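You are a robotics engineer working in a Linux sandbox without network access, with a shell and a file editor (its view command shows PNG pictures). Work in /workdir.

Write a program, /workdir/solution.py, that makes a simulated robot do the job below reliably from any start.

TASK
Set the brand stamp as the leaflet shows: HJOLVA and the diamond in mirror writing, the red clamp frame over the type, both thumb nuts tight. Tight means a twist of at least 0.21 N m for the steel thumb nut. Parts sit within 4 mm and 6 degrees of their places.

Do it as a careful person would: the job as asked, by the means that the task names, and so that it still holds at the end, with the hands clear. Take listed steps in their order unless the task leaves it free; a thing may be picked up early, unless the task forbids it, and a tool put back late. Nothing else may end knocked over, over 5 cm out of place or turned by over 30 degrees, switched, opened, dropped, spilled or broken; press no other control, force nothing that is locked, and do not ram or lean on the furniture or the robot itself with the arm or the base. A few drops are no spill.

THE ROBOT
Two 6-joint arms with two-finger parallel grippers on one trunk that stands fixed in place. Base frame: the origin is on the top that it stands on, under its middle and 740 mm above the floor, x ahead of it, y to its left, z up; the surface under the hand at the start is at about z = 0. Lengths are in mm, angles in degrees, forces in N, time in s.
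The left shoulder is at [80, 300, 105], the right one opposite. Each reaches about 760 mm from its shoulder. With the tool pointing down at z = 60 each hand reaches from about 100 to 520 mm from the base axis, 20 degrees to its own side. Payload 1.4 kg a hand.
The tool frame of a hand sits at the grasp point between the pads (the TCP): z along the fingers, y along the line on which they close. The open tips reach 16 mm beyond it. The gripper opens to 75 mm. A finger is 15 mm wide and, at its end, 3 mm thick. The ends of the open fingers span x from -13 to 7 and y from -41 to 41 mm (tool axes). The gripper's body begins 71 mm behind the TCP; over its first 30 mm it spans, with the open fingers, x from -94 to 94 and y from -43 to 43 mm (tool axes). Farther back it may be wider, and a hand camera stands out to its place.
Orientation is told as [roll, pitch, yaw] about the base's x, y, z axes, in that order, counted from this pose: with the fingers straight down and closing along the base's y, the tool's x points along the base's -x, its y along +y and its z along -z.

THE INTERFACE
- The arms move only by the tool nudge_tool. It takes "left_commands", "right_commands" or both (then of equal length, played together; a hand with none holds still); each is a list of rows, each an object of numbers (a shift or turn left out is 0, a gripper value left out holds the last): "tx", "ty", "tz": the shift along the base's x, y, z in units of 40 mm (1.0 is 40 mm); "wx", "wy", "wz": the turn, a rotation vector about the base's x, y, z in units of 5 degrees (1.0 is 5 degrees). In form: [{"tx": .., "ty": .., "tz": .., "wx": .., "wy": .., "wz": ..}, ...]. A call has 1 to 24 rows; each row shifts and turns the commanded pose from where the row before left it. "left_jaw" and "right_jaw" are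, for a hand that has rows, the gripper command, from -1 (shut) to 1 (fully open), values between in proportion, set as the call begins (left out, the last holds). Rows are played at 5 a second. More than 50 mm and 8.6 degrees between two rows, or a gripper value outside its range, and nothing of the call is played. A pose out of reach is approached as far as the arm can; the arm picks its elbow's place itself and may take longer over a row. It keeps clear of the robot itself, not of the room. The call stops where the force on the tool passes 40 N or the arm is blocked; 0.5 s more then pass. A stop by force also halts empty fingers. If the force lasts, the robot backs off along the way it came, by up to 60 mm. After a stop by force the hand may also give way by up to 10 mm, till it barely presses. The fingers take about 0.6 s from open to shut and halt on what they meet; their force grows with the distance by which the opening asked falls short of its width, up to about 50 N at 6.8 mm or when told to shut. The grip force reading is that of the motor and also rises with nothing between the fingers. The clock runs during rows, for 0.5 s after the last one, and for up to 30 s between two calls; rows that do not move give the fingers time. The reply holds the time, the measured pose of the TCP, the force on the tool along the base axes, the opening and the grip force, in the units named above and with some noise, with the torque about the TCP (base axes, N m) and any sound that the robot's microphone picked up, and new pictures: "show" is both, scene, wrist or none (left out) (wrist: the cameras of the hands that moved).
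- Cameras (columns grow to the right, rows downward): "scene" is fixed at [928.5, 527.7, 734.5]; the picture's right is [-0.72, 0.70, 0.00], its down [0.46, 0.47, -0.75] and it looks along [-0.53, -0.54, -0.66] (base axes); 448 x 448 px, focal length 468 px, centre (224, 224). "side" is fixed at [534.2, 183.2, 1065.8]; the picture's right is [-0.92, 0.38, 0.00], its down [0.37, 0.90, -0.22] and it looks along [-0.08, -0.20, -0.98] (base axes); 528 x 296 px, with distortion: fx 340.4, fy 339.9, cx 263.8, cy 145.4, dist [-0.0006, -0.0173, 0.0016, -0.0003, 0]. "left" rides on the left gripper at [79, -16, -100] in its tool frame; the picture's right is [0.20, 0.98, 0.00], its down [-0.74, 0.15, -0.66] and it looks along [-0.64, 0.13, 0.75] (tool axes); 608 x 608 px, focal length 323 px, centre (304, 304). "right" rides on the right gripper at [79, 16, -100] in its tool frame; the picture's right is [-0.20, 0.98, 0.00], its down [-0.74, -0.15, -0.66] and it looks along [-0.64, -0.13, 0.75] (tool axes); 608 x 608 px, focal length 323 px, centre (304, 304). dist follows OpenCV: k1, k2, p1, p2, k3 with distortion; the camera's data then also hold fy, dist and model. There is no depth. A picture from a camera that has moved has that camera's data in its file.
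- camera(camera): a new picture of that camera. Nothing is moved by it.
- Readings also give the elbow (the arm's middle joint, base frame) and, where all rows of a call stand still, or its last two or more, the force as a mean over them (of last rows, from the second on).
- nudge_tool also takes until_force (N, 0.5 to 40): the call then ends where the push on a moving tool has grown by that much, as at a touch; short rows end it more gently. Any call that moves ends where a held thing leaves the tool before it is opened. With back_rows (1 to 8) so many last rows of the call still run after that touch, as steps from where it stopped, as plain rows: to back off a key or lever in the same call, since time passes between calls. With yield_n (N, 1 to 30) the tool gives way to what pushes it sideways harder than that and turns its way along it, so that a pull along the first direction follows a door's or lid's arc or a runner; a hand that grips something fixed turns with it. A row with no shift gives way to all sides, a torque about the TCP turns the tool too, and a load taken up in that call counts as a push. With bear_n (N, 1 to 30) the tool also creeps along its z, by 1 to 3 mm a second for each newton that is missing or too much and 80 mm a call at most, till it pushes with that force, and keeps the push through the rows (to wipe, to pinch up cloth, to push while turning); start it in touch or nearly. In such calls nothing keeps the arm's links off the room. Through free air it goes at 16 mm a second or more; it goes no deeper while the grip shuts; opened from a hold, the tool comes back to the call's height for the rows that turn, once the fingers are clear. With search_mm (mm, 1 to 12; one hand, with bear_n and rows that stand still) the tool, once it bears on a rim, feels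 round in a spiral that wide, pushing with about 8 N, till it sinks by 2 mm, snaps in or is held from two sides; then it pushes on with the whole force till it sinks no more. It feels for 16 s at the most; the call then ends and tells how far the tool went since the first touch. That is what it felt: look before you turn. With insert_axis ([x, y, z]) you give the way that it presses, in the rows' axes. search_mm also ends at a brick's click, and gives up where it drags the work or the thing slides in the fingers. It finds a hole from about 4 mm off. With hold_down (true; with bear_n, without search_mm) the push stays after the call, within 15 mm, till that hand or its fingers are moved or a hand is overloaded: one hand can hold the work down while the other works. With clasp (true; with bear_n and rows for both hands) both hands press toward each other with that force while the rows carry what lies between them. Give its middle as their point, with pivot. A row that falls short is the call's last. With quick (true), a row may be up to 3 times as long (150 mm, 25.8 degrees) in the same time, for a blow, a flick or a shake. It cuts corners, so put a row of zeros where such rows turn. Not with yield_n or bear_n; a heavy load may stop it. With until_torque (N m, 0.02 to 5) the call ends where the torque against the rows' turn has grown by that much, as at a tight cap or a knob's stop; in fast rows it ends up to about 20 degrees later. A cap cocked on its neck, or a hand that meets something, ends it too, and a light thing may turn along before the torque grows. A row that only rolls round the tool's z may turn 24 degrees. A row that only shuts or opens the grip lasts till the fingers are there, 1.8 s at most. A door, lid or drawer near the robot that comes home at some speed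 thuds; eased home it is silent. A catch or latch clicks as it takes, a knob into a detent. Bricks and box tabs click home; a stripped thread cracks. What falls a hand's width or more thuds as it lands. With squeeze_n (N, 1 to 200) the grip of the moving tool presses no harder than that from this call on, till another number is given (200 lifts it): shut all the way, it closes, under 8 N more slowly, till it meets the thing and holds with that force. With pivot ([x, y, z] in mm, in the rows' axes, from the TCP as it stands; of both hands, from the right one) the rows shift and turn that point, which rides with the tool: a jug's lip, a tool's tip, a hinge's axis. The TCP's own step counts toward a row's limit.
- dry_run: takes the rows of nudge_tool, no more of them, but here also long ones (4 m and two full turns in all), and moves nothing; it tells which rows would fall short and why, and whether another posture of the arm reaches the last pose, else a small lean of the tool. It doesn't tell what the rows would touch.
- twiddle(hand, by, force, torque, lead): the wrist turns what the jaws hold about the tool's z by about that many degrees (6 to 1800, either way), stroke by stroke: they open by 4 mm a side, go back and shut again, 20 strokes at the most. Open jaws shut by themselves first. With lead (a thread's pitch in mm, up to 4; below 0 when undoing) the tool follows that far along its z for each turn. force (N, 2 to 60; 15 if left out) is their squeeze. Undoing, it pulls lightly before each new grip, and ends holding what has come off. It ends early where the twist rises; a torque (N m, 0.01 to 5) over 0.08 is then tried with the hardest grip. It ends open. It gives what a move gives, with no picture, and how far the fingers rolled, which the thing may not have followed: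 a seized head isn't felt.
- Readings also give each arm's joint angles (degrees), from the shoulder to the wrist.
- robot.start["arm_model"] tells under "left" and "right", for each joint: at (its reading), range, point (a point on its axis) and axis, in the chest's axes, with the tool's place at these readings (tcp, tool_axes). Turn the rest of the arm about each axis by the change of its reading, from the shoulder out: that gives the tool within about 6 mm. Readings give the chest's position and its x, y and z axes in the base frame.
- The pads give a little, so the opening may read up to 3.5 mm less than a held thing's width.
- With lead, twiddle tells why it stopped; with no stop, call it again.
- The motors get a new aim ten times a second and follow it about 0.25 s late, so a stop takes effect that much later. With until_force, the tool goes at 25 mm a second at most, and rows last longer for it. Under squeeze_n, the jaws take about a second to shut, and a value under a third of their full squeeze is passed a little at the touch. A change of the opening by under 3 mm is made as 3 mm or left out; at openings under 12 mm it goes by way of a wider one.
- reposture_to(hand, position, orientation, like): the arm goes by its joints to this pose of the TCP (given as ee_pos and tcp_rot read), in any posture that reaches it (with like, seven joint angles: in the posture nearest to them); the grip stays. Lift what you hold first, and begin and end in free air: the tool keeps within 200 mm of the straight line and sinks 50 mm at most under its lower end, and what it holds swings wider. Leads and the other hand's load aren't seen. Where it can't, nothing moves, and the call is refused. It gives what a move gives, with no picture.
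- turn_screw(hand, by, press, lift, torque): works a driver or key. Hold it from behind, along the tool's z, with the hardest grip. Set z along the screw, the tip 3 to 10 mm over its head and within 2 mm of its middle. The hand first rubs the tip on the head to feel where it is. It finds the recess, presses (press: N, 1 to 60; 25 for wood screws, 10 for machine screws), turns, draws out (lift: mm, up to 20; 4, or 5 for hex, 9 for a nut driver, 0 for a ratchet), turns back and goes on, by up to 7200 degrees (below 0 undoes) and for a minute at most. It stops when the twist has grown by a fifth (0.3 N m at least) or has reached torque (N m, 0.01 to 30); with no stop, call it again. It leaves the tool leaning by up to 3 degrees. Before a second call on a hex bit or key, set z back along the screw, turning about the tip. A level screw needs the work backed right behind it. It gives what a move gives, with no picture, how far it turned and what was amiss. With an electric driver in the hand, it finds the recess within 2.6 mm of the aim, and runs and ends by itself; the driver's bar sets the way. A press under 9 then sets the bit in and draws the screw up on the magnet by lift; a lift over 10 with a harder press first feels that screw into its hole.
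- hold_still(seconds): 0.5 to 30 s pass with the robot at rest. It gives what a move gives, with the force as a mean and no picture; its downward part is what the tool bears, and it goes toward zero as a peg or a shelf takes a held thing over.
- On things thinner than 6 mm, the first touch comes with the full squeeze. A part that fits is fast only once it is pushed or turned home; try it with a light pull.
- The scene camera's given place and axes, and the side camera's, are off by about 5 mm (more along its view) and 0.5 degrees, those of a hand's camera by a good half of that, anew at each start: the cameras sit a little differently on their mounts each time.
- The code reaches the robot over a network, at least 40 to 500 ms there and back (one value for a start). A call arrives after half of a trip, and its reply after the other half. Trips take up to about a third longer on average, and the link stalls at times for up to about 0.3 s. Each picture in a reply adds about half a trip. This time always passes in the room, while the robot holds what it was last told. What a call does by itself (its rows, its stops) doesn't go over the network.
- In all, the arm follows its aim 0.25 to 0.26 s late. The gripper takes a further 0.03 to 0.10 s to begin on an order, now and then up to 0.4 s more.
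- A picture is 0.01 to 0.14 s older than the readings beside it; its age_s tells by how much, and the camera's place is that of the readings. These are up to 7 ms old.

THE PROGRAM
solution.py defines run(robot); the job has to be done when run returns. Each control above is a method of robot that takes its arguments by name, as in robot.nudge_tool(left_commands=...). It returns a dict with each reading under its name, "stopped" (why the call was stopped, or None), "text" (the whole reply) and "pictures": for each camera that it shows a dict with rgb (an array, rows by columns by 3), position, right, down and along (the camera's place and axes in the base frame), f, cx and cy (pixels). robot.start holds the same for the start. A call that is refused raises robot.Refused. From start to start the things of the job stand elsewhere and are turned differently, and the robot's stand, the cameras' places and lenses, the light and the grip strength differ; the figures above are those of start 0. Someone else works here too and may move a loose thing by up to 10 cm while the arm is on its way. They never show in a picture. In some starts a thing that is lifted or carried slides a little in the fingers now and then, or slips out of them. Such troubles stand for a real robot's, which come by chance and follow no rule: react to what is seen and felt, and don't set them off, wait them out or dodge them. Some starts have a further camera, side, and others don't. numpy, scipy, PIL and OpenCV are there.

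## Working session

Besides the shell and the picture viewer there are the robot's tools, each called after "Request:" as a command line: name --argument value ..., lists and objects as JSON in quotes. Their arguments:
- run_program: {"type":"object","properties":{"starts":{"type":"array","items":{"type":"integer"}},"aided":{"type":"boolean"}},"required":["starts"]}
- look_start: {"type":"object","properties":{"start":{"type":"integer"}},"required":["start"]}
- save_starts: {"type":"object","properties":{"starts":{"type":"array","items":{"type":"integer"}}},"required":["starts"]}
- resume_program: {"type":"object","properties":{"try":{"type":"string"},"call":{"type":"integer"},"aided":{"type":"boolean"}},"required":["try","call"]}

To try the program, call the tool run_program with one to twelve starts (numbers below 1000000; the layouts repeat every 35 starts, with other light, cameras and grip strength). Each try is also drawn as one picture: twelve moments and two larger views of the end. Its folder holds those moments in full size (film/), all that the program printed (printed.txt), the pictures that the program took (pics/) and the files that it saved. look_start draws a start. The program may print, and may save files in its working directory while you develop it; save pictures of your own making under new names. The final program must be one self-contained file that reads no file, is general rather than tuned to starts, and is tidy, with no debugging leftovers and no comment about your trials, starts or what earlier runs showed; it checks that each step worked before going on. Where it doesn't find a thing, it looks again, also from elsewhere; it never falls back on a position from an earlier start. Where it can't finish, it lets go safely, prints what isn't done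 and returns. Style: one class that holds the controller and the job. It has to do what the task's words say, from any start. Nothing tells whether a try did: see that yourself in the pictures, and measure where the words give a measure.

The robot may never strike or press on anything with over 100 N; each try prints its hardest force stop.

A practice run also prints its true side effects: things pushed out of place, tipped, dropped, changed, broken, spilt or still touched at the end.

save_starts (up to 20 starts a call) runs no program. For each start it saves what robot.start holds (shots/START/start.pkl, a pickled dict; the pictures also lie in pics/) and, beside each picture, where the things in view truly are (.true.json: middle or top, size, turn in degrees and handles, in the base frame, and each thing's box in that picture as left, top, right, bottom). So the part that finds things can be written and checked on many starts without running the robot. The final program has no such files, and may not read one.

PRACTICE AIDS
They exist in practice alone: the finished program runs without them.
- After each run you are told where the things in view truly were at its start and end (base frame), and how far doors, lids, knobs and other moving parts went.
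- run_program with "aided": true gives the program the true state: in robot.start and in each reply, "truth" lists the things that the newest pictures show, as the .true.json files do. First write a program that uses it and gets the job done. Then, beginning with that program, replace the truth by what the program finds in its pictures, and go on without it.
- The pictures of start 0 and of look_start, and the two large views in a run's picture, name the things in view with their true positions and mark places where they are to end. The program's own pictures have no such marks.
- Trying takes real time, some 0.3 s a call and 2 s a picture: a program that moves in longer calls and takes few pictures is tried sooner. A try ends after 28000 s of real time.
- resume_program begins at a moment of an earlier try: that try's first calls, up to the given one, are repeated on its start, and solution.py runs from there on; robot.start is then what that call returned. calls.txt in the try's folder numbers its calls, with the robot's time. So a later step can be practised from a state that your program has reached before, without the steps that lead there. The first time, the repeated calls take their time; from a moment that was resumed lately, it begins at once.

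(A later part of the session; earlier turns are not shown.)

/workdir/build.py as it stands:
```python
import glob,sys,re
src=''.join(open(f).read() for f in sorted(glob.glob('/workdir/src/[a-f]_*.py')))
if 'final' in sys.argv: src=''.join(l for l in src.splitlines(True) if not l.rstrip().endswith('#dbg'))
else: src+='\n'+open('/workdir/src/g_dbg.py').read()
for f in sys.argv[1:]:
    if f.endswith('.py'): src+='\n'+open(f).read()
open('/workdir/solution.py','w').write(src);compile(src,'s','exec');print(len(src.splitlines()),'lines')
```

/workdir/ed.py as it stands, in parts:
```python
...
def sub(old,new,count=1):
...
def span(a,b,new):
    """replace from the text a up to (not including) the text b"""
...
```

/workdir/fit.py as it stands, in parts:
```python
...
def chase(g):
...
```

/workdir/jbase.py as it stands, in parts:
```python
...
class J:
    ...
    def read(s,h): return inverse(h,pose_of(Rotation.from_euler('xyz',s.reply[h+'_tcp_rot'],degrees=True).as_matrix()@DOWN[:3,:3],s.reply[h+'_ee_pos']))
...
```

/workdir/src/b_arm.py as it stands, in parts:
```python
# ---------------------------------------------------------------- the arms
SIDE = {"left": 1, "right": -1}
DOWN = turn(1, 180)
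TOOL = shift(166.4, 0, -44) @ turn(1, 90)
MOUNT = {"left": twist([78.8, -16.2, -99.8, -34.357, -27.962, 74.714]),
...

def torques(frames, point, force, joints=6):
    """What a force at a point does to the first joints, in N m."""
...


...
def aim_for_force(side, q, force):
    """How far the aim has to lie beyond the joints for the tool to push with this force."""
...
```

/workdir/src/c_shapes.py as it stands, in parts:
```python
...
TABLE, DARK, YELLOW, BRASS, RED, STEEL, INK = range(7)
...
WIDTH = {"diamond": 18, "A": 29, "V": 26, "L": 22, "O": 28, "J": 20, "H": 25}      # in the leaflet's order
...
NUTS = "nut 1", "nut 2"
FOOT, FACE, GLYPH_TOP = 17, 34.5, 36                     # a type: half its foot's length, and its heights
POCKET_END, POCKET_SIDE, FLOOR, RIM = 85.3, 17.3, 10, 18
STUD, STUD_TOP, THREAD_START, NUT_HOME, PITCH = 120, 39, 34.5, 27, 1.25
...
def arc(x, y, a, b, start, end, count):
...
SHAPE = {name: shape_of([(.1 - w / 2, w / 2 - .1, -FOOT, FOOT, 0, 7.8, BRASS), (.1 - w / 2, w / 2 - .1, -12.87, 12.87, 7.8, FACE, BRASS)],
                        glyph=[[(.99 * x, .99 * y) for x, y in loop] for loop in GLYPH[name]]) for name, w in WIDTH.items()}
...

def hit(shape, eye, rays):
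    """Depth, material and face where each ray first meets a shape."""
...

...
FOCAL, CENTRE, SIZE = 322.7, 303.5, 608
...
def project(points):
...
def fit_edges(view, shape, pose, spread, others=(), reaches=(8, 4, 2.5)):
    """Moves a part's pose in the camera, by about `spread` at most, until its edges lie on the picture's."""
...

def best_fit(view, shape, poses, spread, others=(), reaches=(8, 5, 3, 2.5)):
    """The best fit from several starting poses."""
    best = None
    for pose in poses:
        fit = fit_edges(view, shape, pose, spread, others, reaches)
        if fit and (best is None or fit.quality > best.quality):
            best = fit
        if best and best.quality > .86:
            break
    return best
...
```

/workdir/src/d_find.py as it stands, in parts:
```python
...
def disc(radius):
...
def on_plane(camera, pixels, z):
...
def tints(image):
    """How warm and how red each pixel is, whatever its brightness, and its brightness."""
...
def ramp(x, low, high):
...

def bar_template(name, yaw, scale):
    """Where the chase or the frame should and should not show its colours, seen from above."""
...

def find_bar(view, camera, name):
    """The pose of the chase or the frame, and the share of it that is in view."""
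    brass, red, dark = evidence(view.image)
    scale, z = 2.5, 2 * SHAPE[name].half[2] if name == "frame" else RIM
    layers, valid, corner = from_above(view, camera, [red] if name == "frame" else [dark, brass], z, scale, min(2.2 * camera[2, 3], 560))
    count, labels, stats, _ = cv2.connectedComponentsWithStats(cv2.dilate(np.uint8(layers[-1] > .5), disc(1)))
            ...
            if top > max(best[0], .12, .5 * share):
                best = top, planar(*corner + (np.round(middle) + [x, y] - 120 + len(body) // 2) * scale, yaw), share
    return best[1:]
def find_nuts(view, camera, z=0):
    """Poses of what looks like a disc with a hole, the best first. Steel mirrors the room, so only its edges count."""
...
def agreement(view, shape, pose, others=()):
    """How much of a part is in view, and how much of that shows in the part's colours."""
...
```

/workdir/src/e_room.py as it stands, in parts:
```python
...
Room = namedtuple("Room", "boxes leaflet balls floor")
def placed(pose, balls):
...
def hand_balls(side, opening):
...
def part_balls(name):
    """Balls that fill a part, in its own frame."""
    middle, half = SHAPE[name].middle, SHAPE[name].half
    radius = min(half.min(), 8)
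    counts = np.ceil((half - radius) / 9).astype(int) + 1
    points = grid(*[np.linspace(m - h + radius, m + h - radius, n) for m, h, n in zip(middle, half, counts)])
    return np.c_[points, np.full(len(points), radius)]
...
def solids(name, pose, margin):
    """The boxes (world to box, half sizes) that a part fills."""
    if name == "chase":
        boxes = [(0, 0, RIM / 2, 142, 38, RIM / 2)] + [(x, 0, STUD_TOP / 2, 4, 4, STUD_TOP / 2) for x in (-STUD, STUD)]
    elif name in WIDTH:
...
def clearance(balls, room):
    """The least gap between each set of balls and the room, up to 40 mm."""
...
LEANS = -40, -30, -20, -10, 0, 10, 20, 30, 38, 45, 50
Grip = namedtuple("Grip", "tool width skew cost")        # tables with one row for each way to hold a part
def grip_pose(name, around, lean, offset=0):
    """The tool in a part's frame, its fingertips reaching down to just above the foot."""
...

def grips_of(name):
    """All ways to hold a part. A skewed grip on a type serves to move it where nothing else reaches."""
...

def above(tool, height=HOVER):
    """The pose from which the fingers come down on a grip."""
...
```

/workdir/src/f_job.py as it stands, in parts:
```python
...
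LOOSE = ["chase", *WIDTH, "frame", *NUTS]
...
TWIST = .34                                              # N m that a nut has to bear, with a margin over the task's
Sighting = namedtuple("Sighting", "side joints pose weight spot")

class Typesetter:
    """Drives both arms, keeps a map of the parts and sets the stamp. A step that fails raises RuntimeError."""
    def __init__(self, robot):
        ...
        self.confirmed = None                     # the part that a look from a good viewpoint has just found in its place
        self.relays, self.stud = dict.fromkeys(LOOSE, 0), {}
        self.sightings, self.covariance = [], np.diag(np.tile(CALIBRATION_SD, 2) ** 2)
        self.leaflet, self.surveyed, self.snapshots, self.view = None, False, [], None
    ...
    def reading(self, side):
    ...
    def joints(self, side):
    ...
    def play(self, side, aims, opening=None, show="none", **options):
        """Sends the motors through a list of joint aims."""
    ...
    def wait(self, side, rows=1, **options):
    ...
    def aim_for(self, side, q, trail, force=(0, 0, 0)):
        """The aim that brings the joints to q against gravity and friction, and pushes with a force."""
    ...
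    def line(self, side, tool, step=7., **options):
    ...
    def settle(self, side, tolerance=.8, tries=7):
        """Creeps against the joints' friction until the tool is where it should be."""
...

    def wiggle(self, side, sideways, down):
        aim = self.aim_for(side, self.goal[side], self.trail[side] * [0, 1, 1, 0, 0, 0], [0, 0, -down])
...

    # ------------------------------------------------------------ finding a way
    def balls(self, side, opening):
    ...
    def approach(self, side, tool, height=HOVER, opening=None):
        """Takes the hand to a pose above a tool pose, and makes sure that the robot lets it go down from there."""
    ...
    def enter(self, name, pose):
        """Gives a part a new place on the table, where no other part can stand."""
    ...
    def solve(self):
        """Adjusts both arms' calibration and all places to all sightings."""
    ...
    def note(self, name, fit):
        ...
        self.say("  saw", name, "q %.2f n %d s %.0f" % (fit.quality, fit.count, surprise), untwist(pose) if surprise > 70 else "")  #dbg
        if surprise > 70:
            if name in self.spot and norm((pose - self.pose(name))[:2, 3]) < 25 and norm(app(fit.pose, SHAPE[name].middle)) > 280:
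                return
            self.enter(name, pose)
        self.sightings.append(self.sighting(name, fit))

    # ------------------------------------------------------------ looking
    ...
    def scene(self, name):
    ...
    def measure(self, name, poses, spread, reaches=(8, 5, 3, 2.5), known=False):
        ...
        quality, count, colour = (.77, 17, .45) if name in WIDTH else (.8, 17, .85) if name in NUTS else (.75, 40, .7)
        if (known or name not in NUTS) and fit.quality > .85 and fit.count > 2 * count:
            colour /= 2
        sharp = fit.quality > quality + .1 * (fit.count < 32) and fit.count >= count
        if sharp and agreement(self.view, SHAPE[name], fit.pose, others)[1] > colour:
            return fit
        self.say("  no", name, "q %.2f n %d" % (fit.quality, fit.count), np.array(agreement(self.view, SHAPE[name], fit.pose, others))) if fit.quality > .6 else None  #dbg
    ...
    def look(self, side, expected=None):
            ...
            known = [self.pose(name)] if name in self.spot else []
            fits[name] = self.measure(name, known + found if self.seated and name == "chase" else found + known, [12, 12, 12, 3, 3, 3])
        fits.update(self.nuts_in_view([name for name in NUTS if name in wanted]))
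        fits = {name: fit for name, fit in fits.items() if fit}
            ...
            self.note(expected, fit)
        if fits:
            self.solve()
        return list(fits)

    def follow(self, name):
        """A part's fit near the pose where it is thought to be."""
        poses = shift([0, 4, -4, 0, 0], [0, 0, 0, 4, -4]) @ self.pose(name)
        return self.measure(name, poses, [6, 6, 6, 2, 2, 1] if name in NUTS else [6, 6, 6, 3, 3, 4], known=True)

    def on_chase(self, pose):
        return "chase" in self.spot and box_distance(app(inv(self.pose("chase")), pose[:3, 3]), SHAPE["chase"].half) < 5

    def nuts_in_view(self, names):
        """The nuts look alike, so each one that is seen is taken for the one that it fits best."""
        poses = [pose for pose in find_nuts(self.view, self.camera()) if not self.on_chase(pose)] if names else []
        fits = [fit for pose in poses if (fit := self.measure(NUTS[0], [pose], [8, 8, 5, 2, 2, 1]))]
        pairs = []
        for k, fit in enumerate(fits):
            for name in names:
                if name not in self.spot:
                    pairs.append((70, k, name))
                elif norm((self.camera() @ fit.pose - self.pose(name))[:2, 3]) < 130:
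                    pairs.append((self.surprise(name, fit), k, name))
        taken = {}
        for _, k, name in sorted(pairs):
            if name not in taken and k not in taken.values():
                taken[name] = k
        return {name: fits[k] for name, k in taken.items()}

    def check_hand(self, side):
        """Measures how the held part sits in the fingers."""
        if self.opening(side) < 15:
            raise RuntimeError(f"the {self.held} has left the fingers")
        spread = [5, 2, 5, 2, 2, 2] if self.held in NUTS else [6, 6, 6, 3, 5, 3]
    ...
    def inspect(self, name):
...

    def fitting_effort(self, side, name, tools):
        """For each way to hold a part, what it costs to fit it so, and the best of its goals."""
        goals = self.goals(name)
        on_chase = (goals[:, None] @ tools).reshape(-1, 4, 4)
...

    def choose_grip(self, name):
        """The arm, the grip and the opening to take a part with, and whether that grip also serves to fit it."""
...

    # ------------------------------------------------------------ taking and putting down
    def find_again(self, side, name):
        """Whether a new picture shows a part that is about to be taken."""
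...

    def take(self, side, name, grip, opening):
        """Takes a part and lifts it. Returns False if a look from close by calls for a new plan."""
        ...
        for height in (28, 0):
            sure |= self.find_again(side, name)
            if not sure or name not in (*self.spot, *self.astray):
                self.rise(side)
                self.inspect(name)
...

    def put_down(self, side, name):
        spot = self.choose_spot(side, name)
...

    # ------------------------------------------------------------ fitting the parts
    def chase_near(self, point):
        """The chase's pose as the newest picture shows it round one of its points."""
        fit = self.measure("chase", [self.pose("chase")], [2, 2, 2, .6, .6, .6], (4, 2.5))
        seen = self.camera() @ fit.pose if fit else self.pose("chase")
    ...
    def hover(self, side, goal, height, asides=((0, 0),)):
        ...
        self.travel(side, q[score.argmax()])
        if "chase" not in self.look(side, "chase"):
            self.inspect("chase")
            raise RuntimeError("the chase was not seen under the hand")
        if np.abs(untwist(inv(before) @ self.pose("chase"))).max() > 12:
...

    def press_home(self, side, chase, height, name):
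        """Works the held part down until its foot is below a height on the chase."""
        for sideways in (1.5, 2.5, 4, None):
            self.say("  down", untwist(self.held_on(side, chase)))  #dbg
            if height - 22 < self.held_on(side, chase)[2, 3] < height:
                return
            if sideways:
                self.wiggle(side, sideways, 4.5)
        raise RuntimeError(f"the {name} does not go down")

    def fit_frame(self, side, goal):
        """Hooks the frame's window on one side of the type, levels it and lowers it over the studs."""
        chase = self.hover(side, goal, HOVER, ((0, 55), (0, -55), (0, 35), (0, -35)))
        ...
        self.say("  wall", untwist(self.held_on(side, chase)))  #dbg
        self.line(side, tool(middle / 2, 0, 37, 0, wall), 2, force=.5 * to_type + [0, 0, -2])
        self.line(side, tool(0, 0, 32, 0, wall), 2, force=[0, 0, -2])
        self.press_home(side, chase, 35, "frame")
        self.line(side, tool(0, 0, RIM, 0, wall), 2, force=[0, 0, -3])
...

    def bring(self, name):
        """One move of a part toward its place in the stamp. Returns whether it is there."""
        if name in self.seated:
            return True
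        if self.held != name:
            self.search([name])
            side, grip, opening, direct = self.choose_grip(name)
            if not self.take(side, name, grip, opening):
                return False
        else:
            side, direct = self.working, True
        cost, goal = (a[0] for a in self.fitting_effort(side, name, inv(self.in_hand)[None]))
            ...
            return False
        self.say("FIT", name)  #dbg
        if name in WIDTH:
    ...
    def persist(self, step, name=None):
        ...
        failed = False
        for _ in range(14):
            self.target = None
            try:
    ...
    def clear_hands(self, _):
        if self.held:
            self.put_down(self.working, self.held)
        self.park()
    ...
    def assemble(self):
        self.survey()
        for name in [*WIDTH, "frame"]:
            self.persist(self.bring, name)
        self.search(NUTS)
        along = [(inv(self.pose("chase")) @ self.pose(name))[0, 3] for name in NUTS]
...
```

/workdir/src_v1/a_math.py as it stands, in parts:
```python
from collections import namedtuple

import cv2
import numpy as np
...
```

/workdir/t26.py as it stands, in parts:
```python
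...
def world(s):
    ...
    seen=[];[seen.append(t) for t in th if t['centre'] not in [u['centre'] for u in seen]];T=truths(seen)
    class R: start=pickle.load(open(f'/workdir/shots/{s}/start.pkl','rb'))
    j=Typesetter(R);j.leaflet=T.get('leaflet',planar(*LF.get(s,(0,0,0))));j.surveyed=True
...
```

```bash
cd /workdir && cp -r src src_v2 && cat > p4.py <<'EOF'
from ed import *
# ---- small things
sub('''def best_fit(view, shape, poses, spread, others=(), reaches=(8, 5, 3, 2.5)):
    """The best fit from several starting poses."""
    best = None
    for pose in poses:
        fit = fit_edges(view, shape, pose, spread, others, reaches)
        if fit and (best is None or fit.quality > best.quality):
            best = fit
        if best and best.quality > .86:
''','''def best_fit(view, shape, poses, spread, others=(), reaches=(8, 5, 3, 2.5)):
    """The best fit from several starting poses, the likeliest first."""
    best = None
    for pose in poses:
        fit = fit_edges(view, shape, pose, spread, others, reaches)
        if fit and (best is None or fit.quality > best.quality + .02):
            best = fit
        if best and best.quality > .95:
''')
sub('''            fits[name] = self.measure(name, known + found if self.seated and name == "chase" else found + known, [12, 12, 12, 3, 3, 3])
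''','''            fits[name] = self.measure(name, known + found, [12, 12, 12, 3, 3, 3])
''')
sub('''        if (known or name not in NUTS) and fit.quality > .85 and fit.count > 2 * count:
            colour /= 2
''','''        if (known or name not in NUTS) and fit.quality > .85 and fit.count > 2 * count:
            colour /= 2
        if known and name in ("chase", "frame"):
            quality, count = (.65, 0) if fit.count > 100 else (quality, 20)
''')
sub('''fit = self.measure("chase", [self.pose("chase")], [2, 2, 2, .6, .6, .6], (4, 2.5))''','''fit = self.measure("chase", [self.pose("chase")], [2, 2, 2, .6, .6, .6], (4, 2.5), known=True)''')
sub('''        if "chase" not in self.look(side, "chase"):
            self.inspect("chase")
''','''        sure, self.confirmed = self.confirmed == "chase", None
        if "chase" not in self.look(side, "chase") and not sure:
            self.inspect("chase")
''')
span('    def wiggle(self, side, sideways, down):','    # ------------------------------------------------------------ finding a way','''    def wiggle(self, side, sideways, down, axes=np.eye(2, 3)):
        """Pushes down and, in turn, toward all sides."""
        aim = self.aim_for(side, self.goal[side], self.trail[side] * [0, 1, 1, 0, 0, 0], [0, 0, -down])
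        circle = sideways * np.array(arc(0, 0, 1, 1, 0, 720, 22)) @ axes
        self.play(side, [aim + aim_for_force(side, self.goal[side], force) for force in circle] + [aim])

''')
span('    def press_home(self, side, chase, height, name):','    def fit_frame(','''    def press_home(self, side, chase, height, name):
        """Works the held part down until its foot is below a height on the chase."""
        along = np.array([chase[:3, 0], .35 * chase[:3, 1]])
        for wiggle in [(1.5, 4), (4, 2, along), (3, 4.5), (6.5, 2, along), (4.5, 5), None]:
            self.say("  down", untwist(self.held_on(side, chase)))  #dbg
            if height - 25 < self.held_on(side, chase)[2, 3] < height:
                return
            if wiggle:
                self.wiggle(side, *wiggle)
        raise RuntimeError(f"the {name} does not go down")

''')
sub('''        self.line(side, tool(middle / 2, 0, 37, 0, wall), 2, force=.5 * to_type + [0, 0, -2])
        self.line(side, tool(0, 0, 32, 0, wall), 2, force=[0, 0, -2])
''','''        x = -np.clip(self.held_on(side, chase)[0, 3] - middle, -3, 3)
        self.line(side, tool(x, 0, 38, 0, wall), 1.5, force=.5 * to_type + [0, 0, -1.5])
        self.line(side, tool(x, 0, 32, 0, wall), 2, force=[0, 0, -2])
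''')
# ---- grips
sub('''SIDE = {"left": 1, "right": -1}
''','''SIDE = {"left": 1, "right": -1}
FEET = np.array([(60, 300), (60, -300)])
''')
sub('''def torques(frames''','''def remoteness(points):
    """How far points lie from the nearer arm's foot."""
    return norm(points[..., None, :2] - FEET).min(-1)


def torques(frames''')
span('def grips_of(name):','def above(','''def grips_of(name, pose):
    """All ways to hold a part that lies so. A skewed grip on a type serves to move it where nothing else reaches."""
    if name in WIDTH:
        around, lean, offset, skew = grid((0, 90, 180, 270), LEANS, (-3, 0, 3), (0, -13, 13, -25, 25)).T
        width = np.where(around % 180 == 0, 26, WIDTH[name])
    elif name == "frame":
        around, lean, offset, skew = grid((0, 180), LEANS, (0, -25, 25, -50, 50, -75, 75, -100, 100), (0,)).T
        width = np.full(len(lean), 54)
    else:
        around, lean, offset, skew = grid(np.arange(0, 360, 20), LEANS, (0,), (0,)).T
        width = np.full(len(lean), 28)
    cost = (lean / 22) ** 2 + np.abs(offset) / 10 + np.abs(skew) / 2
    if name not in WIDTH or pose[2, 2] > .95:
        return Grip(grip_pose(name, around, lean, offset), width, skew, cost)
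    up = (pose @ turn(2, around))[:, 2, :3]
    level = turn(2, around) @ shift(z=WAIST) @ turn(1, np.degrees(np.arctan2(up[:, 0], up[:, 2]))) @ shift(z=-WAIST)
    cost = np.where(skew == 0, cost + (up[:, 1] / .2) ** 4, np.inf)
    return Grip(level @ grip_pose(name, 0, lean, offset), width, skew, cost)


def lean_of(tool):
    return np.degrees(np.arctan2(-tool[..., 2, 0], -tool[..., 2, 2]))


def righting_cost(tools):
    """For each way to hold a type: how far from upright it still is when the hand leans as far as it can."""
    lean = lean_of(tools)
    tilt = np.abs(lean - np.clip(lean, -36, 44))
    return np.where(tilt < 22, (tilt / 9) ** 2, 15 + 15 * (tilt > 110))


def ways_down(name, in_hand):
    """Ways to set a held part down, as (cost, its pose when let go, its pose at rest). It drops onto the nearest face."""
    tool = inv(in_hand)
    lean = lean_of(tool)
    if name not in WIDTH or -40 < lean < 50:
        return [(0, np.eye(4), np.eye(4))]
    axis = int(abs(tool[1, 1]) > .7)
    sense, flat, ways = np.sign(tool[axis, 1]), (BACK_TILT, 90)[axis], []
    for quarters, rest in ((0, 0), (1, flat), (1, -flat), (2, 180)):
        wanted = lean_of(turn(axis, sense * rest) @ tool)
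        for tilt in {wanted - np.clip(wanted, *limits) for limits in ((-36, 44), (-28, 34))}:
            if abs(tilt) < 23:
                poses = lying(name, turn(axis, sense * np.array([rest + tilt, rest])))
                ways.append((15 * quarters + (tilt / 9) ** 2, *poses))
    return ways


''')
sub('''def hit(shape, eye, rays):''','''def corners_of(name):
    return np.array([grid(box[0:2], box[2:4], box[4:6]) for box in SHAPE[name].boxes])


def lying(name, rotations):
    """The poses of a type that touches the table, turned so, with its waist over the origin."""
    poses = rotations @ shift(z=-WAIST)
    return shift(z=-app(poses, corners_of(name).reshape(-1, 3))[..., 2].min(-1)) @ poses


def hit(shape, eye, rays):''')
sub('''POCKET_END, POCKET_SIDE, FLOOR, RIM =''','''WAIST, BACK_TILT = 21, 98.8                              # where it is held, and its tilt when it lies on its back
POCKET_END, POCKET_SIDE, FLOOR, RIM =''')
span('    def fitting_effort(self, side, name, tools):','        goals = self.goals(name)','''    def fitting_effort(self, side, name, tools):
        """For each way to hold a part, what it costs to fit it so, and the best of its goals."""
''')
span('    def choose_grip(self, name):','    # ------------------------------------------------------------ taking and putting down','''    def grip_options(self, name, use=None):
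        """The best ways to take a part for a use, as (cost, arm, grip, opening, whether that grip itself serves the use)."""
        grips, options = grips_of(name, self.pose(name)), []
        serving, detour = dict.fromkeys(SIDE, np.inf), 0
        if name in WIDTH and name in self.astray:
            detour = righting_cost(grips.tool)
        elif use:
            serving = {side: use(side, name, grips.tool)[0] for side in SIDE}
            detour = min((cost + grips.cost).min() for cost in serving.values()) + 5 + 20 * self.relays[name]
            if np.isinf(detour):
                raise LookupError(f"no arm reaches to where the {name} has to go")
        tools = self.pose(name) @ turn(2, grips.skew) @ grips.tool
        for side in SIDE:
            for spare, extra in ((24, 0), (13, 3), (7, 9)):
                opening = np.minimum(grips.width + spare + .4 * np.abs(grips.skew), 75)
                taking = self.effort(side, tools, opening, self.room(side, [name])) + grips.cost + extra + .5 * (side != self.working)
                for direct, cost in ((True, taking + serving[side] + 5 * (grips.skew != 0)), (False, taking + detour)):
                    k = cost.argmin()
                    options.append((cost[k], side, Grip(*(column[k] for column in grips)), opening[k], direct))
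        return sorted((option for option in options if np.isfinite(option[0])), key=lambda option: option[0])

    def choose_spot(self, side, name, use, release, rest):
        """The cost and the pose of a free place for the held part, from which an arm can take it on; or None."""
        spots = planar(*grid(np.arange(130, 500, 30), np.arange(-330, 361, 30), np.arange(0, 360, 30)).T)
        tools = spots @ release @ inv(self.in_hand)
        cost = self.strain(side, tools) + norm((tools - self.tool(side))[:, :2, 3]) / 400
        cost += norm((spots - self.pose("chase"))[:, :2, 3]) / 150 if use else remoteness(spots[:, :3, 3]) / 150
        spots, tools, cost = (a[np.isfinite(cost)] for a in (spots, tools, cost))
        rooms = {other: self.room(other) for other in SIDE}
        free = clearance(placed(spots @ rest, part_balls(name)), rooms[side]._replace(floor=-99, boxes=rooms[side].boxes + self.lane))
        cost += np.where(free > 14, np.maximum(35 - free, 0) / 8, np.inf)
        grips, onward, totals = grips_of(name, rest), [], []
        for other in SIDE:
            serving = grips.cost + (righting_cost(grips.tool) if rest[2, 2] < .9 else use(other, name, grips.tool)[0] if use else 0)
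            for k in np.argsort(serving)[:4]:
                onward.append((other, k))
                totals.append(cost + np.minimum(serving[k] + self.strain(other, spots @ rest @ grips.tool[k]), 500 + norm(spots[:, :2, 3] - [250, 0])))
        totals = np.array(totals)
        for option, i in zip(*np.unravel_index(np.argsort(totals, axis=None)[:1500], totals.shape)):
            (other, k), total = onward[option], totals[option, i]
            total += self.effort(side, tools[i:i + 1], min(self.opening(side) + 20, 75), rooms[side])[0]
            if total < 500:
                total += self.effort(other, spots[i:i + 1] @ rest @ grips.tool[k], min(grips.width[k] + 24, 75), rooms[other])[0]
            if np.isfinite(total):
                return total, spots[i]
        return None

''')
span('    def find_again(self, side, name):','    def take(','')
sub('''            sure |= self.find_again(side, name)
            if not sure or name not in (*self.spot, *self.astray):
''','''            seen = name in self.look(side, name)
            if name not in (*self.spot, *self.astray) or not (seen or sure or height == 0 and self.share_in_view(name) < .8):
''')
sub('''    def on_chase(self, pose):''','''    def share_in_view(self, name):
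        return agreement(self.view, SHAPE[name], inv(self.camera()) @ self.pose(name), self.scene(name))[0]

    def on_chase(self, pose):''')
span('    def put_down(self, side, name):','    # ------------------------------------------------------------ fitting the parts','''    def put_down(self, use=None):
        """Sets the held part on the table, upright if the hand can turn it so far."""
        side, name = self.working, self.held
        choices = [(cost + found[0], found[1] @ release, found[1] @ rest) for cost, release, rest in ways_down(name, self.in_hand)
                   if (found := self.choose_spot(side, name, use, release, rest))]
        if not choices:
            raise RuntimeError(f"there is no room to put the {name} down")
        _, release, rest = min(choices, key=lambda choice: choice[0])
        self.say("RELAY", name, untwist(release), "%.0f" % lean_of(release @ inv(self.in_hand)))  #dbg
        self.approach(side, release @ inv(self.in_hand))
        self.look(side)
        tool, opening, room = release @ inv(self.in_hand), min(self.opening(side) + 20, 75), self.room(side)
        if (clearance(placed(rest, part_balls(name)), room._replace(floor=-99)) < 6
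                or clearance(placed(tool, hand_balls(side, opening)), room._replace(floor=-8)) < -2):
            raise RuntimeError("the place is no longer free")
        self.line(side, above(tool, 10))
        self.settle(side, 1.5, 2)
        self.line(side, shift(z=-1) @ tool, 3, force=[0, 0, -2.5])
        pose = shift(*(self.tool(side) @ self.in_hand - release)[:2, 3]) @ rest
        self.relays[name] += 1
        if rest[2, 2] > .9:
            self.enter(name, pose)
        else:
            self.astray[name] = pose
        self.let_go(side, opening)
        if name in self.fallen:
            self.fallen.remove(name)
            self.relays[name] = 0
            self.inspect(name)

    def fetch(self, name, use=None):
        """One move toward holding a part in a way that serves a use. Returns the goal for that use once it is held so."""
        if self.held not in (None, name):
            self.put_down()
        direct = name not in self.fallen
        if not self.held:
            self.search([name])
            options = self.grip_options(name, use)
            if not options:
                self.inspect(name)
                raise RuntimeError(f"the fingers cannot get at the {name}")
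            cost, side, grip, opening, direct = options[0]
            self.say("PLAN", name, "%.1f" % cost, side, untwist(grip.tool @ DOWN), grip.skew, opening, direct)  #dbg
            self.fallen |= {name} & set(self.astray) & set(WIDTH)
            if not self.take(side, name, grip, opening):
                return None
        if use and direct:
            cost, goal = (a[0] for a in use(self.working, name, inv(self.in_hand)[None]))
            if np.isfinite(cost):
                return goal
        self.put_down(use)
        return None

    # ------------------------------------------------------------ bringing things within reach
    def trailing(self, stud, heading):
        """The chase's poses, a step apart, as it trails after a stud that is pulled one way."""
        head, tail = app(self.pose("chase"), [(stud, 0, 0), (-.47 * stud, 0, 0)])
        poses = []
        for point in app(planar(*head[:2], heading), np.outer(np.arange(17), [DRAG_STEP, 0, 0])):
            axis = unit(point - tail)
            tail = point - 1.47 * STUD * axis
            poses.append(planar(*(point - STUD * axis)[:2], np.degrees(np.arctan2(stud * axis[1], stud * axis[0]))))
        return np.array(poses)

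    def choose_drag(self):
        """The arm, its poses along the way, the chase's poses, and the parts that lie in that way."""
        options, loose = [], [name for name in [*self.spot, *self.astray] if name != "chase"]
        around, lean = grid(np.arange(0, 360, 15), (0, 10, 20, 30, 38)).T
        for stud, aside in grid((-STUD, STUD), np.arange(-90, 91, 15)):
            poses = self.trailing(stud, yaw_of(self.pose("chase")) + 180 * (stud < 0) + aside)
            balls, tips = placed(poses, part_balls("chase")), app(poses, [(stud, 0, 0), (-stud, 0, 0)])
            gaps = {name: clearance(balls, Room(solids(name, self.pose(name), 0), None, None, -99)) for name in loose}
            cost = np.maximum(remoteness(tips).max(1) - 490, 0) / 6 + np.arange(len(poses)) / 5 + abs(aside) / 25
            for name, gap in gaps.items():
                cost += np.maximum.accumulate(gap < np.minimum(14, gap[0] - .5)) * (2 if remoteness(self.pose(name)[:3, 3]) < 620 else 99)
            gap = clearance(balls, Room([], self.leaflet, None, -99))
            cost[np.maximum.accumulate(gap < min(15, gap[0] - .5)) | (np.arange(len(poses)) < 2)] = np.inf
            tools = shift(*tips[:, 0, :2].T, RIM + 2)[:, None] @ grip_pose("chase", around, lean)
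            for side in SIDE:
                strain = self.strain(side, tools)
                total = cost[:, None] + np.maximum.accumulate(strain) + (lean / 22) ** 2
                for end, k in zip(*np.unravel_index(np.argsort(total, axis=None)[:4], total.shape)):
                    in_way = [name for name, gap in gaps.items() if gap[:end + 1].min() < min(14, gap[0] - .5)]
                    effort = self.effort(side, tools[[0, end // 2, end], k], 24, self.room(side, LOOSE)).max()
                    options.append((total[end, k] + effort, side, tools[:end + 1, k], poses[:end + 1], in_way))
        cost, *choice = min(options, key=lambda option: option[0])
        if np.isinf(cost):
            raise LookupError("the chase is out of reach")
        self.say("DRAG %.1f" % cost, choice[0], untwist(choice[2][-1]), "%.0f" % lean_of(choice[1][0]), choice[3])  #dbg
        return choice

    def draw_chase(self, _):
        """One move toward having both ends of the chase within reach. Returns whether they are."""
        if self.held:
            self.put_down()
        if remoteness(app(self.pose("chase"), [(-STUD, 0, 0), (STUD, 0, 0)])).max() < 578:
            self.lane = []
            return True
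        side, tools, poses, in_way = self.choose_drag()
        self.lane = [box for pose in [*poses[:-1:2], poses[-1]] for box in solids("chase", pose, 15)[:1]]
        if in_way:
            self.fetch(in_way[0])
            return False
        self.approach(side, tools[0], 45, 24)
        self.look(side, "chase")
        point = app(inv(poses[0]), tools[0, :3, 3])
        tools = shift(*(app(self.pose("chase"), point) - tools[0, :3, 3])) @ tools
        self.line(side, above(tools[0], 20))
        self.settle(side, 1.5, 3)
        self.line(side, tools[0], 4)
        self.settle(side, 1.5, 3)
        self.wait(side, 5, opening=0, squeeze_n=200)
        self.say("  stud", self.opening(side))  #dbg
        if not 4 < self.opening(side) < 11:
            raise RuntimeError("the fingers did not get hold of the stud")
        way, pull, step = unit((tools[-1] - tools[0])[:3, 3]), 6., 1
        try:
            for _ in range(len(tools) + 15):
                self.line(side, tools[step], 4, force=pull * way)
                lag = way @ (tools[step] - self.tool(side))[:3, 3]
                self.say("  pull %.1f lag %.1f" % (pull, lag), untwist(inv(tools[step]) @ self.tool(side)), self.reply[side + "_ft_force"])  #dbg
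                pull = np.clip(pull + np.clip(lag / 5, -3, 3), 0, 30)
                if lag < 12 and (step := step + 1) == len(tools):
                    break
        finally:
            self.enter("chase", poses[norm((tools - self.tool(side))[:, :3, 3]).argmin()])
        self.goal[side] = self.joints(side)
        self.let_go(side, 24)
        self.inspect("chase")
        return False

    def raking_effort(self, far, side, name, tools):
        """For each way to hold the frame, what it costs to sweep a far part closer with it, and the frame's first and last pose."""
        heading, hand, way_round, length = grid(np.arange(0, 360, 8), (-90, 90), (0, 180), (70, 120, 170, 220)).T
        starts = planar(*self.pose(far)[:2, 3], heading)
        moves = shift(*(length * starts[:, :2, 0].T))
        rakes = starts @ shift(-54) @ turn(2, hand) @ shift(42) @ turn(1, 5) @ shift(-136) @ turn(2, way_round)
        end = remoteness((moves @ starts)[:, :3, 3])
        cost = np.where(end < remoteness(starts[:, :3, 3]) - 20, np.maximum(end - 540, 0) / 5 + length / 60, np.inf)
        room = self.room(side, [name, far])._replace(floor=-99)
        for i in np.nonzero(np.isfinite(cost))[0]:
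            sweep = between(np.eye(4), moves[i], 8)
            if (clearance(placed(np.vstack([[np.eye(4)], sweep]) @ rakes[i], part_balls(name)), room).min() < 8
                    or clearance(placed(sweep @ self.pose(far), part_balls(far)), room).min() < 15):
                cost[i] = np.inf
        ways = np.stack([rakes, moves @ rakes], 1)[np.isfinite(cost)]
        poses = (ways[:, :, None] @ tools).reshape(-1, 4, 4)
        effort = self.effort(side, poses, 54, room._replace(floor=0)).reshape(len(ways), 2, len(tools)).sum(1)
        cost = np.vstack([cost[np.isfinite(cost), None] + effort, np.full(len(tools), np.inf)])
        return cost.min(0), np.vstack([ways, np.zeros((1, 2, 4, 4))])[cost.argmin(0)]

    def draw_part(self, far):
        """One move toward having a part within reach of the fingers, with the frame as a rake. Returns whether it is."""
        self.search([far])
        options = self.grip_options(far)
        if remoteness(self.pose(far)[:3, 3]) < 580 or options and options[0][0] < 22:
            return True
        way = self.fetch("frame", lambda *held: self.raking_effort(far, *held))
        if way is None:
            return False
        side, before = self.working, self.pose(far)
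        self.say("RAKE", far, side, untwist(way[0]), untwist(way[1])[:2], "%.0f" % lean_of(way[0] @ inv(self.in_hand)))  #dbg
        self.approach(side, way[0] @ inv(self.in_hand))
        self.look(side, far)
        self.search([far])
        if norm((self.pose(far) - before)[:2, 3]) > 10:
            return False
        tip = shift(136 * np.sign(-way[0, 2, 0]))
        first, last = way @ tip @ shift(z=-7) @ turn(1, 1.7 * np.sign(-way[0, 2, 0])) @ inv(tip) @ inv(self.in_hand)
        self.line(side, above(way[0] @ inv(self.in_hand), 15))
        self.line(side, first, 3)
        self.say("  rake", untwist(self.tool(side) @ self.in_hand @ tip))  #dbg
        self.line(side, last, 5)
        self.say("  rake", untwist(self.tool(side) @ self.in_hand @ tip))  #dbg
        move = (last - first)[:3, 3]
        self.enter(far, shift(*move - 25 * unit(move)) @ before)
        self.line(side, shift(*-15 * unit(move)) @ last, 5)
        self.line(side, above(shift(*-15 * unit(move)) @ last), 6)
        self.inspect(far)
        return False

''')
span('    def bring(self, name):','        self.say("FIT", name)','''    def bring(self, name):
        """One move of a part toward its place in the stamp. Returns whether it is there."""
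        if name in self.seated:
            return True
        if self.held != name and name in WIDTH and not self.draw_part(name):
            return False
        goal = self.fetch(name, self.fitting_effort)
        if goal is None:
            return False
        side = self.working
''')
sub('self.put_down(self.working, self.held)','self.put_down()')
sub('''        for name in [*WIDTH, "frame"]:
            self.persist(self.bring, name)
''','''        self.persist(self.draw_chase, "chase")
        for name in WIDTH:
            self.persist(self.bring, name)
        for name in NUTS:
            self.persist(self.draw_part, name)
        self.persist(self.bring, "frame")
''')
sub('''        self.relays, self.stud = dict.fromkeys(LOOSE, 0), {}
''','''        self.fallen = set()                       # types that have to be stood on the table before they are fitted
        self.lane = []                            # the room that the chase is about to be drawn through
        self.relays, self.stud = dict.fromkeys(LOOSE, 0), {}
''')
sub('''Sighting = namedtuple''','''DRAG_STEP = 20
Sighting = namedtuple''')
sub('''    if name == "chase":
        boxes = [(0, 0, RIM / 2''','''    if name == "chase":
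        boxes = [(0, 0, RIM / 2''')
sub('''    middle, half = SHAPE[name].middle, SHAPE[name].half
    radius = min(half.min(), 8)
    counts = np.ceil((half - radius) / 9).astype(int) + 1
''','''    middle, half = SHAPE[name].middle, SHAPE[name].half
    radius = min(half.min(), 8)
    counts = np.ceil((half - radius) / 9).astype(int) + 1
''')
sub('for _ in range(14):\n            self.target = None','for _ in range(18):\n            self.target = None\n            self.checkpoint(name)  #dbg')
# ---- vision for dropped parts
sub('''def bar_template(name, yaw, scale):''','''def brass_blobs(view, scene):
    """Patches of brass that no known part accounts for, as (pixel, map of +1 on the patch, -1 beside it, 0 if in doubt)."""
    warm, red, light = tints(view.image)
    known = np.zeros((SIZE, SIZE), np.uint8)
    for shape, pose in scene:
        for box in shape.boxes.reshape(-1, 7):
            corners = app(pose, grid(box[0:2], box[2:4], box[4:6]))
            if box[6] in (BRASS, YELLOW) and corners[:, 2].min() > 10:
                cv2.fillConvexPoly(known, cv2.convexHull(project(corners).round().astype(np.int32)), 1)
    counts = view.free & (cv2.dilate(known, disc(5)) == 0)
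    brass = ramp(warm, .06, .13) * ramp(-red, -.2, -.1) * counts
    count, labels, stats, middles = cv2.connectedComponentsWithStats(cv2.morphologyEx(np.uint8(brass > .5), cv2.MORPH_OPEN, disc(3)))
    doubt = ~counts | (light < 45) & (warm < 0)
    return [(middles[k], np.float32(np.where(doubt, 0, 2 * brass * cv2.dilate(np.uint8(labels == k), disc(6)) - 1)))
            for k in 1 + np.argsort(-stats[1:, 4])[:4] if warm[labels == k].max() > .24 and stats[k, 4] > 250]


RESTING = (turn(2, np.arange(0, 360, 10))[:, None] @ [np.eye(4), turn(1, 90), turn(0, BACK_TILT), turn(0, 180)]).reshape(-1, 4, 4)
TUMBLED = np.vstack([RESTING, pose_of(Rotation.random(1500, random_state=0).as_matrix(), np.zeros(3))])


def outline_poses(camera, name, pixel, patch, level):
    """Poses of a type, lying anyhow on a level, whose outline covers a patch best; and how well, from 0 to 1."""
    poses = lying(name, TUMBLED)
    heights = level + app(poses, [(0, 0, WAIST)])[:, 0, 2:]
    poses = shift(*on_plane(camera, pixel[None], heights)[:, :2].T, level) @ poses
    scale = 1.6 * FOCAL / app(inv(camera), poses[0, :3, 3] + [0, 0, WAIST])[2]
    patch = cv2.warpAffine(patch, np.c_[np.eye(2) * scale, pixel - 27.5 * scale], (56, 56), flags=cv2.INTER_LINEAR | cv2.WARP_INVERSE_MAP)
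    outlines = np.zeros((len(poses), 46, 46), np.uint8)
    corners = (project(app(inv(camera) @ poses, corners_of(name).reshape(-1, 3))) - pixel) / scale + 22.5
    for outline, boxes in zip(outlines, np.round(16 * corners).astype(np.int32).reshape(-1, 2, 8, 2)):
        for box in boxes:
            cv2.fillConvexPoly(outline, cv2.convexHull(box), 1, shift=4)
    windows = np.lib.stride_tricks.sliding_window_view(patch, (46, 46)).reshape(121, -1)
    score = np.float32(outlines.reshape(len(poses), -1)) @ windows.T / np.maximum(patch, 0).sum()
    best = score.max(1) + .03 * (np.arange(len(poses)) < len(RESTING))
    order = np.argsort(-best)[:7]
    moved = pixel + scale * (np.c_[np.divmod(score[order].argmax(1), 11)][:, ::-1] - 5)
    poses = shift(*(on_plane(camera, moved, heights[order]) - on_plane(camera, pixel[None], heights[order])).T) @ poses[order]
    return (poses[:, None] @ turn(2, [0, 180])).reshape(-1, 4, 4), best.max()


def bar_template(name, yaw, scale):''')
sub('def find_bar(view, camera, name):','def find_bar(view, camera, name, level=0):')
sub('''    scale, z = 2.5, 2 * SHAPE[name].half[2] if name == "frame" else RIM
''','''    scale, z = 2.5, level + (2 * SHAPE[name].half[2] if name == "frame" else RIM)
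''')
sub('''best = top, planar(*corner + (np.round(middle) + [x, y] - 120 + len(body) // 2) * scale, yaw), share''','''place = corner + (np.round(middle) + [x, y] - 120 + len(body) // 2) * scale
                best = top, shift(z=level) @ planar(*place, yaw), share''')
sub('''        if fits:
            self.solve()
        return list(fits)
''','''        if fits:
            self.solve()
        lost = [name for name in wanted if self.surveyed and name not in self.spot and name not in fits and name != "chase"]
        return list(fits) + [name for name in lost if self.find_astray(name)]

    def find_astray(self, name):
        """Whether the newest picture shows a part that has toppled or has come to lie on top of others."""
        camera = self.camera()
        fit = self.follow(name) if name in self.astray else None
        if name in WIDTH and not (fit and fit.quality > .9):
            parts = [(SHAPE[other], inv(camera) @ self.pose(other)) for other in self.spot] + self.scene(name)
            for pixel, patch in brass_blobs(self.view, parts):
                spot = on_plane(camera, pixel[None], WAIST)[0]
                if norm(spot - camera[:3, 3]) < 550:
                    poses, cover = outline_poses(camera, name, pixel, patch, FLOOR * self.on_chase(shift(*spot)))
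                    self.say("  blob", spot, "%.2f" % cover)  #dbg
                    if cover > .6:
                        self.glimpsed[name] = spot[:2]
                    if cover > .75 and norm(spot - camera[:3, 3]) < 330:
                        found = self.measure(name, poses, [7, 7, 7, 8, 8, 8])
                        fit = found if found and not (fit and fit.quality > found.quality - .05) else fit
        elif not fit and name == "frame":
            found = [find_bar(self.view, camera, name, level) for level in (12, 26, 40)]
            fit = self.measure(name, [pose for pose, share in found if share > .4], [12, 12, 12, 10, 8, 4], (14, 8, 5, 3, 2.5))
        elif not fit and name in NUTS:
            poses = [pose for level in (RIM, NUT_HOME, FLOOR + GLYPH_TOP) for pose in find_nuts(self.view, camera, level)
                     if self.on_chase(pose) and not any(norm((pose - self.pose(nut))[:2, 3]) < 20 for nut in self.seated if nut in NUTS)]
            fit = self.measure(name, poses, [8, 8, 8, 8, 8, 1], known=True)
        if fit:
            self.astray[name] = camera @ fit.pose
            self.say("  astray", name, untwist(self.astray[name]), "tilt %.0f q %.2f n %d" % (np.degrees(np.arccos(self.astray[name][2, 2])), fit.quality, fit.count))  #dbg
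        return bool(fit)
''')
sub('''        if surprise > 70:
            if name in self.spot and norm''','''        if surprise > 70:
            if self.surveyed and name == "frame" and (pose[2, 3] > 6 or pose[2, 2] < .995):
                self.spot.pop(name, None)
                self.astray[name] = pose
                return
            if name in self.spot and norm''')
EOF
python3 p4.py && cat >> src/g_dbg.py <<'EOF'
class _Rec:
    def __init__(s,r,j): s._r=r;s._j=j;s.n=0;s.Refused=r.Refused;s.start=r.start
    def __getattr__(s,k):
        def call(**kw):
            s.n+=1;return getattr(s._r,k)(**kw)
        return call
_init=Typesetter.__init__
def _init2(self,robot): _init(self,_Rec(robot,self))
Typesetter.__init__=_init2
def _checkpoint(self,name):
    self.say('CHECKPOINT',self.robot.n,name)
    pickle.dump({k:v for k,v in self.__dict__.items() if k not in('robot','reply','view','tr')},open('c%04d.pkl'%self.robot.n,'wb'))
Typesetter.checkpoint=_checkpoint
_play=Typesetter.play;_jl=open('joints.txt','w',buffering=1)
def _play2(self,side,aims,opening=None,show='none',**o):
    import sys
    _play(self,side,aims,opening,show,**o)
    print(repr((sys._getframe(1).f_code.co_name,sys._getframe(2).f_code.co_name,round(self.reply['t'],1),side,len(aims),self.held,*[np.round(a,3).tolist() for a in (self.aim[side],self.reading(side),self.goal[side],self.joints(side))])),file=_jl)
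Typesetter.play=_play2
EOF
python3 build.py && cat > t40.py <<'EOF'
__name__='x';exec(open('/workdir/t26.py').read())
Typesetter.say=lambda s,*a:print(*a)
for s in (0,3):
    j=world(s);t0=time.time();j.choose_drag();print(time.time()-t0)
for s in range(35):
    j=world(s)
    for n in LOOSE[1:]:
        if remoteness(j.pose(n)[:3,3])>580:
            o=j.grip_options(n);print(s,n,'%.0f'%remoteness(j.pose(n)[:3,3]),o and '%.1f %.0f %.0f'%(o[0][0],lean_of(o[0][2].tool),o[0][2].skew),end=' ')
            t0=time.time()
            try:
                use=lambda *h:j.raking_effort(n,*h);c,side,g,op,direct=j.grip_options('frame',use)[0];c2,w=use(side,'frame',g.tool[None])
                print('rake %.1f'%c,side,direct,g.tool[:3,3],'%.0f'%lean_of(g.tool),c2,w[0,0,:2,3],w[0,1,:2,3]-w[0,0,:2,3],'%.0fs'%(time.time()-t0))
            except LookupError as e: print(e)
EOF
export OMP_NUM_THREADS=1 OPENBLAS_NUM_THREADS=1; python3 t40.py
```

```text
2140 linesTraceback (most recent call last):
  File "/workdir/t40.py", line 4, in <module>
    j=world(s);t0=time.time();j.choose_drag();print(time.time()-t0)
  File "<string>", line 10, in world
  File "<string>", line 2129, in _init2
  File "<string>", line 2123, in __init__
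AttributeError: type object 'R' has no attribute 'Refused'
```

```bash
cd /workdir && sed -i "s/    class R: start=pickle/    class R: Refused=KeyError;start=pickle/" t26.py && export OMP_NUM_THREADS=1 OPENBLAS_NUM_THREADS=1; python3 t40.py
```

```text
DRAG 9.7 right [ 388.  -106.4    0.     0.     0.   -10. ] 20 ['diamond', 'H']
0.8073427677154541
DRAG 12.7 right [347.2  71.8   0.    0.    0.  -12.3] 38 ['frame', 'nut 1']
0.8326866626739502
0 A 604 5.6 38 0 no arm reaches to where the frame has to go
0 O 633 13.8 45 13 no arm reaches to where the frame has to go
10 L 638 7.5 50 0 rake 25.0 left True [-82.8   0.   17.8] 45 [9.6] [770.  88.] [-110.  -190.5] 2s
15 H 606 12.9 38 13 rake 24.4 left True [106.8  -0.   18.4] 38 [9.4] [774. 320.] [-110.   190.5] 2s
18 V 645 14.9 50 -13 rake 33.5 left True [106.8  -0.   18.4] 38 [18.] [749.  20.] [-35.  -60.6] 2s
18 O 581 5.2 38 0 no arm reaches to where the frame has to go
18 H 662 25.2 50 -25 no arm reaches to where the frame has to go
23 V 700 [] rake 42.1 left True [57.8 -0.  17.8] 45 [31.2] [684.9 146.8] [-50.4 -48.6] 2s
23 nut 1 660 [] rake 39.1 left False [ 3.8 -0.  18.9] 20 [inf] [ 809. -141.] [-60.  103.9] 2s
29 O 628 6.1 45 0 no arm reaches to where the frame has to go
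30 V 594 4.6 38 0 rake 27.1 left False [-0.   0.  17.5] 0 [inf] [748.8 169.2] [-16.9  67.9] 2s
32 O 750 [] rake 34.8 left True [107.8  -0.   17.8] 45 [18.6] [721.9 102.8] [-122.3 -118.1] 3s
32 H 597 5.0 38 0 no arm reaches to where the frame has to go
32 nut 1 758 [] rake 58.3 left True [107.8  -0.   17.8] 45 [42.1] [711.7  67.5] [-17.8 169.1] 2s
34 O 650 7.5 45 0 no arm reaches to where the frame has to go
```

```bash
cd /workdir && python3 - <<'EOF'
from ed import *
sub('''        effort = self.effort(side, poses, 54, room._replace(floor=0)).reshape(len(ways), 2, len(tools)).sum(1)
''','''        effort = self.effort(side, poses, 54, room._replace(floor=0)).reshape(len(ways), 2, len(tools)).sum(1)
        effort[norm((ways[:, :1] @ tools - self.pose(far))[..., :2, 3]) < 100] = np.inf
''')
sub('''        if remoteness(self.pose(far)[:3, 3]) < 580 or options and options[0][0] < 22:
            return True
        way = self.fetch("frame", lambda *held: self.raking_effort(far, *held))
''','''        if remoteness(self.pose(far)[:3, 3]) < 580 or options and options[0][0] < 32:
            return True
        way = self.fetch("frame", partial(self.raking_effort, far))
''')
sub('from collections import namedtuple\n','from collections import namedtuple\nfrom functools import partial\n')
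EOF
python3 build.py; cat > t41.py <<'EOF'
# ideal-world run of the whole planning logic
__name__='x';exec(open('/workdir/t26.py').read())
import traceback
class Ideal(Typesetter):
    def say(s,*a):
        if a[0].split()[0] in('PLAN','RELAY','RAKE','DRAG','TROUBLE','STROKE'): s.out.append(a)
    def checkpoint(s,n): pass
    def audit(s): pass
    def joints(s,side): return s.goal[side]
    def play(s,side,aims,opening=None,**k):
        s.aim[side]=aims[-1]
        if opening is not None: s.op[side]=max(opening,s.w)if opening==0 else opening
    def opening(s,side): return s.op[side]
    def settle(s,*a): pass
    def look(s,side,e=None): return list(s.spot)+list(s.astray)
    def inspect(s,n): pass
    def search(s,n): pass
    def survey(s): pass
    def take(s,side,name,grip,op):
        s.w=grip.width-.4
        try: return Typesetter.take(s,side,name,grip,op)
        finally: s.w=7.5
    def hover(s,side,goal,h,asides=((0,0),)): return Typesetter.hover(s,side,goal,h,asides)
    def chase_near(s,p): return s.pose('chase')
    def check_seat(s,*a): pass
    def press_home(s,*a): pass
    def tighten(s,n): s.choose_stroke(n);s.tight.add(n);return True
def ideal(s):
    j=world(s);del j.tool,j.opening;j.__class__=Ideal;j.out=[];j.op=dict.fromkeys(SIDE,14);j.w=7.5;j.aim=dict(j.goal);j.trail={k:np.zeros(6) for k in SIDE}
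    j.robot._r.dry_run=lambda **k:dict(text='');return j
def show(j):
    o=[]
    for a in j.out:
        if a[0]=='PLAN': o.append('%s%s:%s(%s)'%(a[1][0],a[1][-1]*(a[1] in NUTS),a[3][0],a[2]))
        elif a[0]=='RELAY': o[-1]+='>'
        elif a[0]=='STROKE': o.append('[%s%d %d]'%(a[3][0][0],a[3][1],a[3][2]-a[3][3]))
        else: o.append('\n   '+' '.join(map(str,a)))
    return ' '.join(o)
if len(sys.argv)>1 and 't41' in sys.argv[0]:
  for s in eval(sys.argv[1]):
    j=ideal(s);t0=time.time()
    try: j.set_stamp()
    except Exception: traceback.print_exc()
    print(s,show(j),'%.0fs'%(time.time()-t0),flush=True)
EOF
export OMP_NUM_THREADS=1 OPENBLAS_NUM_THREADS=1; python3 t41.py "[0,3,23,32,18]" 2>&1 | cut -c1-330
```

```text
2142 lines
The stamp is set.
0 
   DRAG 9.7 right [ 388.  -106.4    0.     0.     0.   -10. ] 20 ['diamond', 'H'] d:r(1.4)> 
   DRAG 7.7 right [ 388.  -106.4    0.     0.     0.   -10. ] 20 ['H'] H:r(1.0)> 
   DRAG 5.7 right [ 388.  -106.4    0.     0.     0.   -10. ] 20 [] d:r(3.3) A:l(9.6) V:l(11.0)> V:r(4.4) L:r(9.7)> L:r(3.9) O:l(14.2)> O:r(4.3) J:r(10.0)> J:r(5.2) H:r(7.8) f:r(5.2) n1:r(4.1) [r30 128] n2:r(6.7) [r10 176] 13s
The stamp is set.
3 
   DRAG 12.7 right [347.2  71.8   0.    0.    0.  -12.3] 38 ['frame', 'nut 1'] f:l(1.4)> 
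   DRAG 10.7 right [347.2  71.8   0.    0.    0.  -12.3] 38 ['nut 1'] n1:l(1.9)> 
   DRAG 8.7 right [347.2  71.8   0.    0.    0.  -12.3] 38 [] d:l(4.2) A:r(8.7)> A:l(3.8) V:r(10.5)> V:l(4.0) L:l(5.5) O:r(8.5) J:r(9.2)> J:l(4.3) H:r(9.7)> H:l(4.1) f:l(4.9) n1:l(3.8) [l30 136] n2:l(2.9) [l10 176] 15s
Giving up: the nut 1 has failed too often.
Not done: the frame is not set, the nut 1 is not set, the nut 2 is not set.
23 d:r(4.7) A:l(11.2)> A:r(4.8) f:l(30.2) 
   RAKE V left [657.  135.5  11.9   6.5  -1.8 149.9] [597.   31.6] 40> V:r(22.1)> V:r(4.3) L:r(8.8)> L:r(4.3) O:r(4.3) J:r(4.0) H:r(4.3) f:l(57.6)> f:l(77.2)> f:l(97.2)> f:l(117.2)> f:l(137.2)> f:l(157.2)> f:l(177.2)> f:l(197.2)> f:l(217.2)> f:l(237.2)> f:l(257.2)> f:l(277.2)> f:l(297.2)> f:l(317.2)> f:l(337.2)> f:l(357.2)> f:l(
The stamp is set.
32 d:r(7.7) A:r(8.8)> A:r(4.4) V:l(10.1)> V:r(4.3) L:l(9.9)> L:r(4.1) f:l(34.8) 
   RAKE O left [721.9 102.8  11.9   5.8  -2.5 133.9] [599.6 -15.3] 40> O:r(18.5) J:r(4.6) H:r(12.2)> H:r(3.7) f:l(49.9) 
   RAKE nut 1 left [745.  224.5  11.9   6.5  -1.8 149.9] [635.  34.] 40 
   RAKE nut 1 left [675.4  66.9  11.9   5.8  -2.5 133.9] [589.1 -16.5] 40> f:r(4.9) n1:r(5.6) [r38 120] n2:r(4.8) [r10 176] 17s
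The stamp is set.
18 d:r(4.4) A:r(9.3)> A:r(4.8) V:r(22.4)> V:r(4.0) L:l(7.3) O:r(7.1) J:r(9.7)> J:r(4.0) H:r(32.6)> H:r(4.5) f:r(5.6) n1:l(6.7) [r30 104] n2:r(3.2) [r10 176] 10s
```

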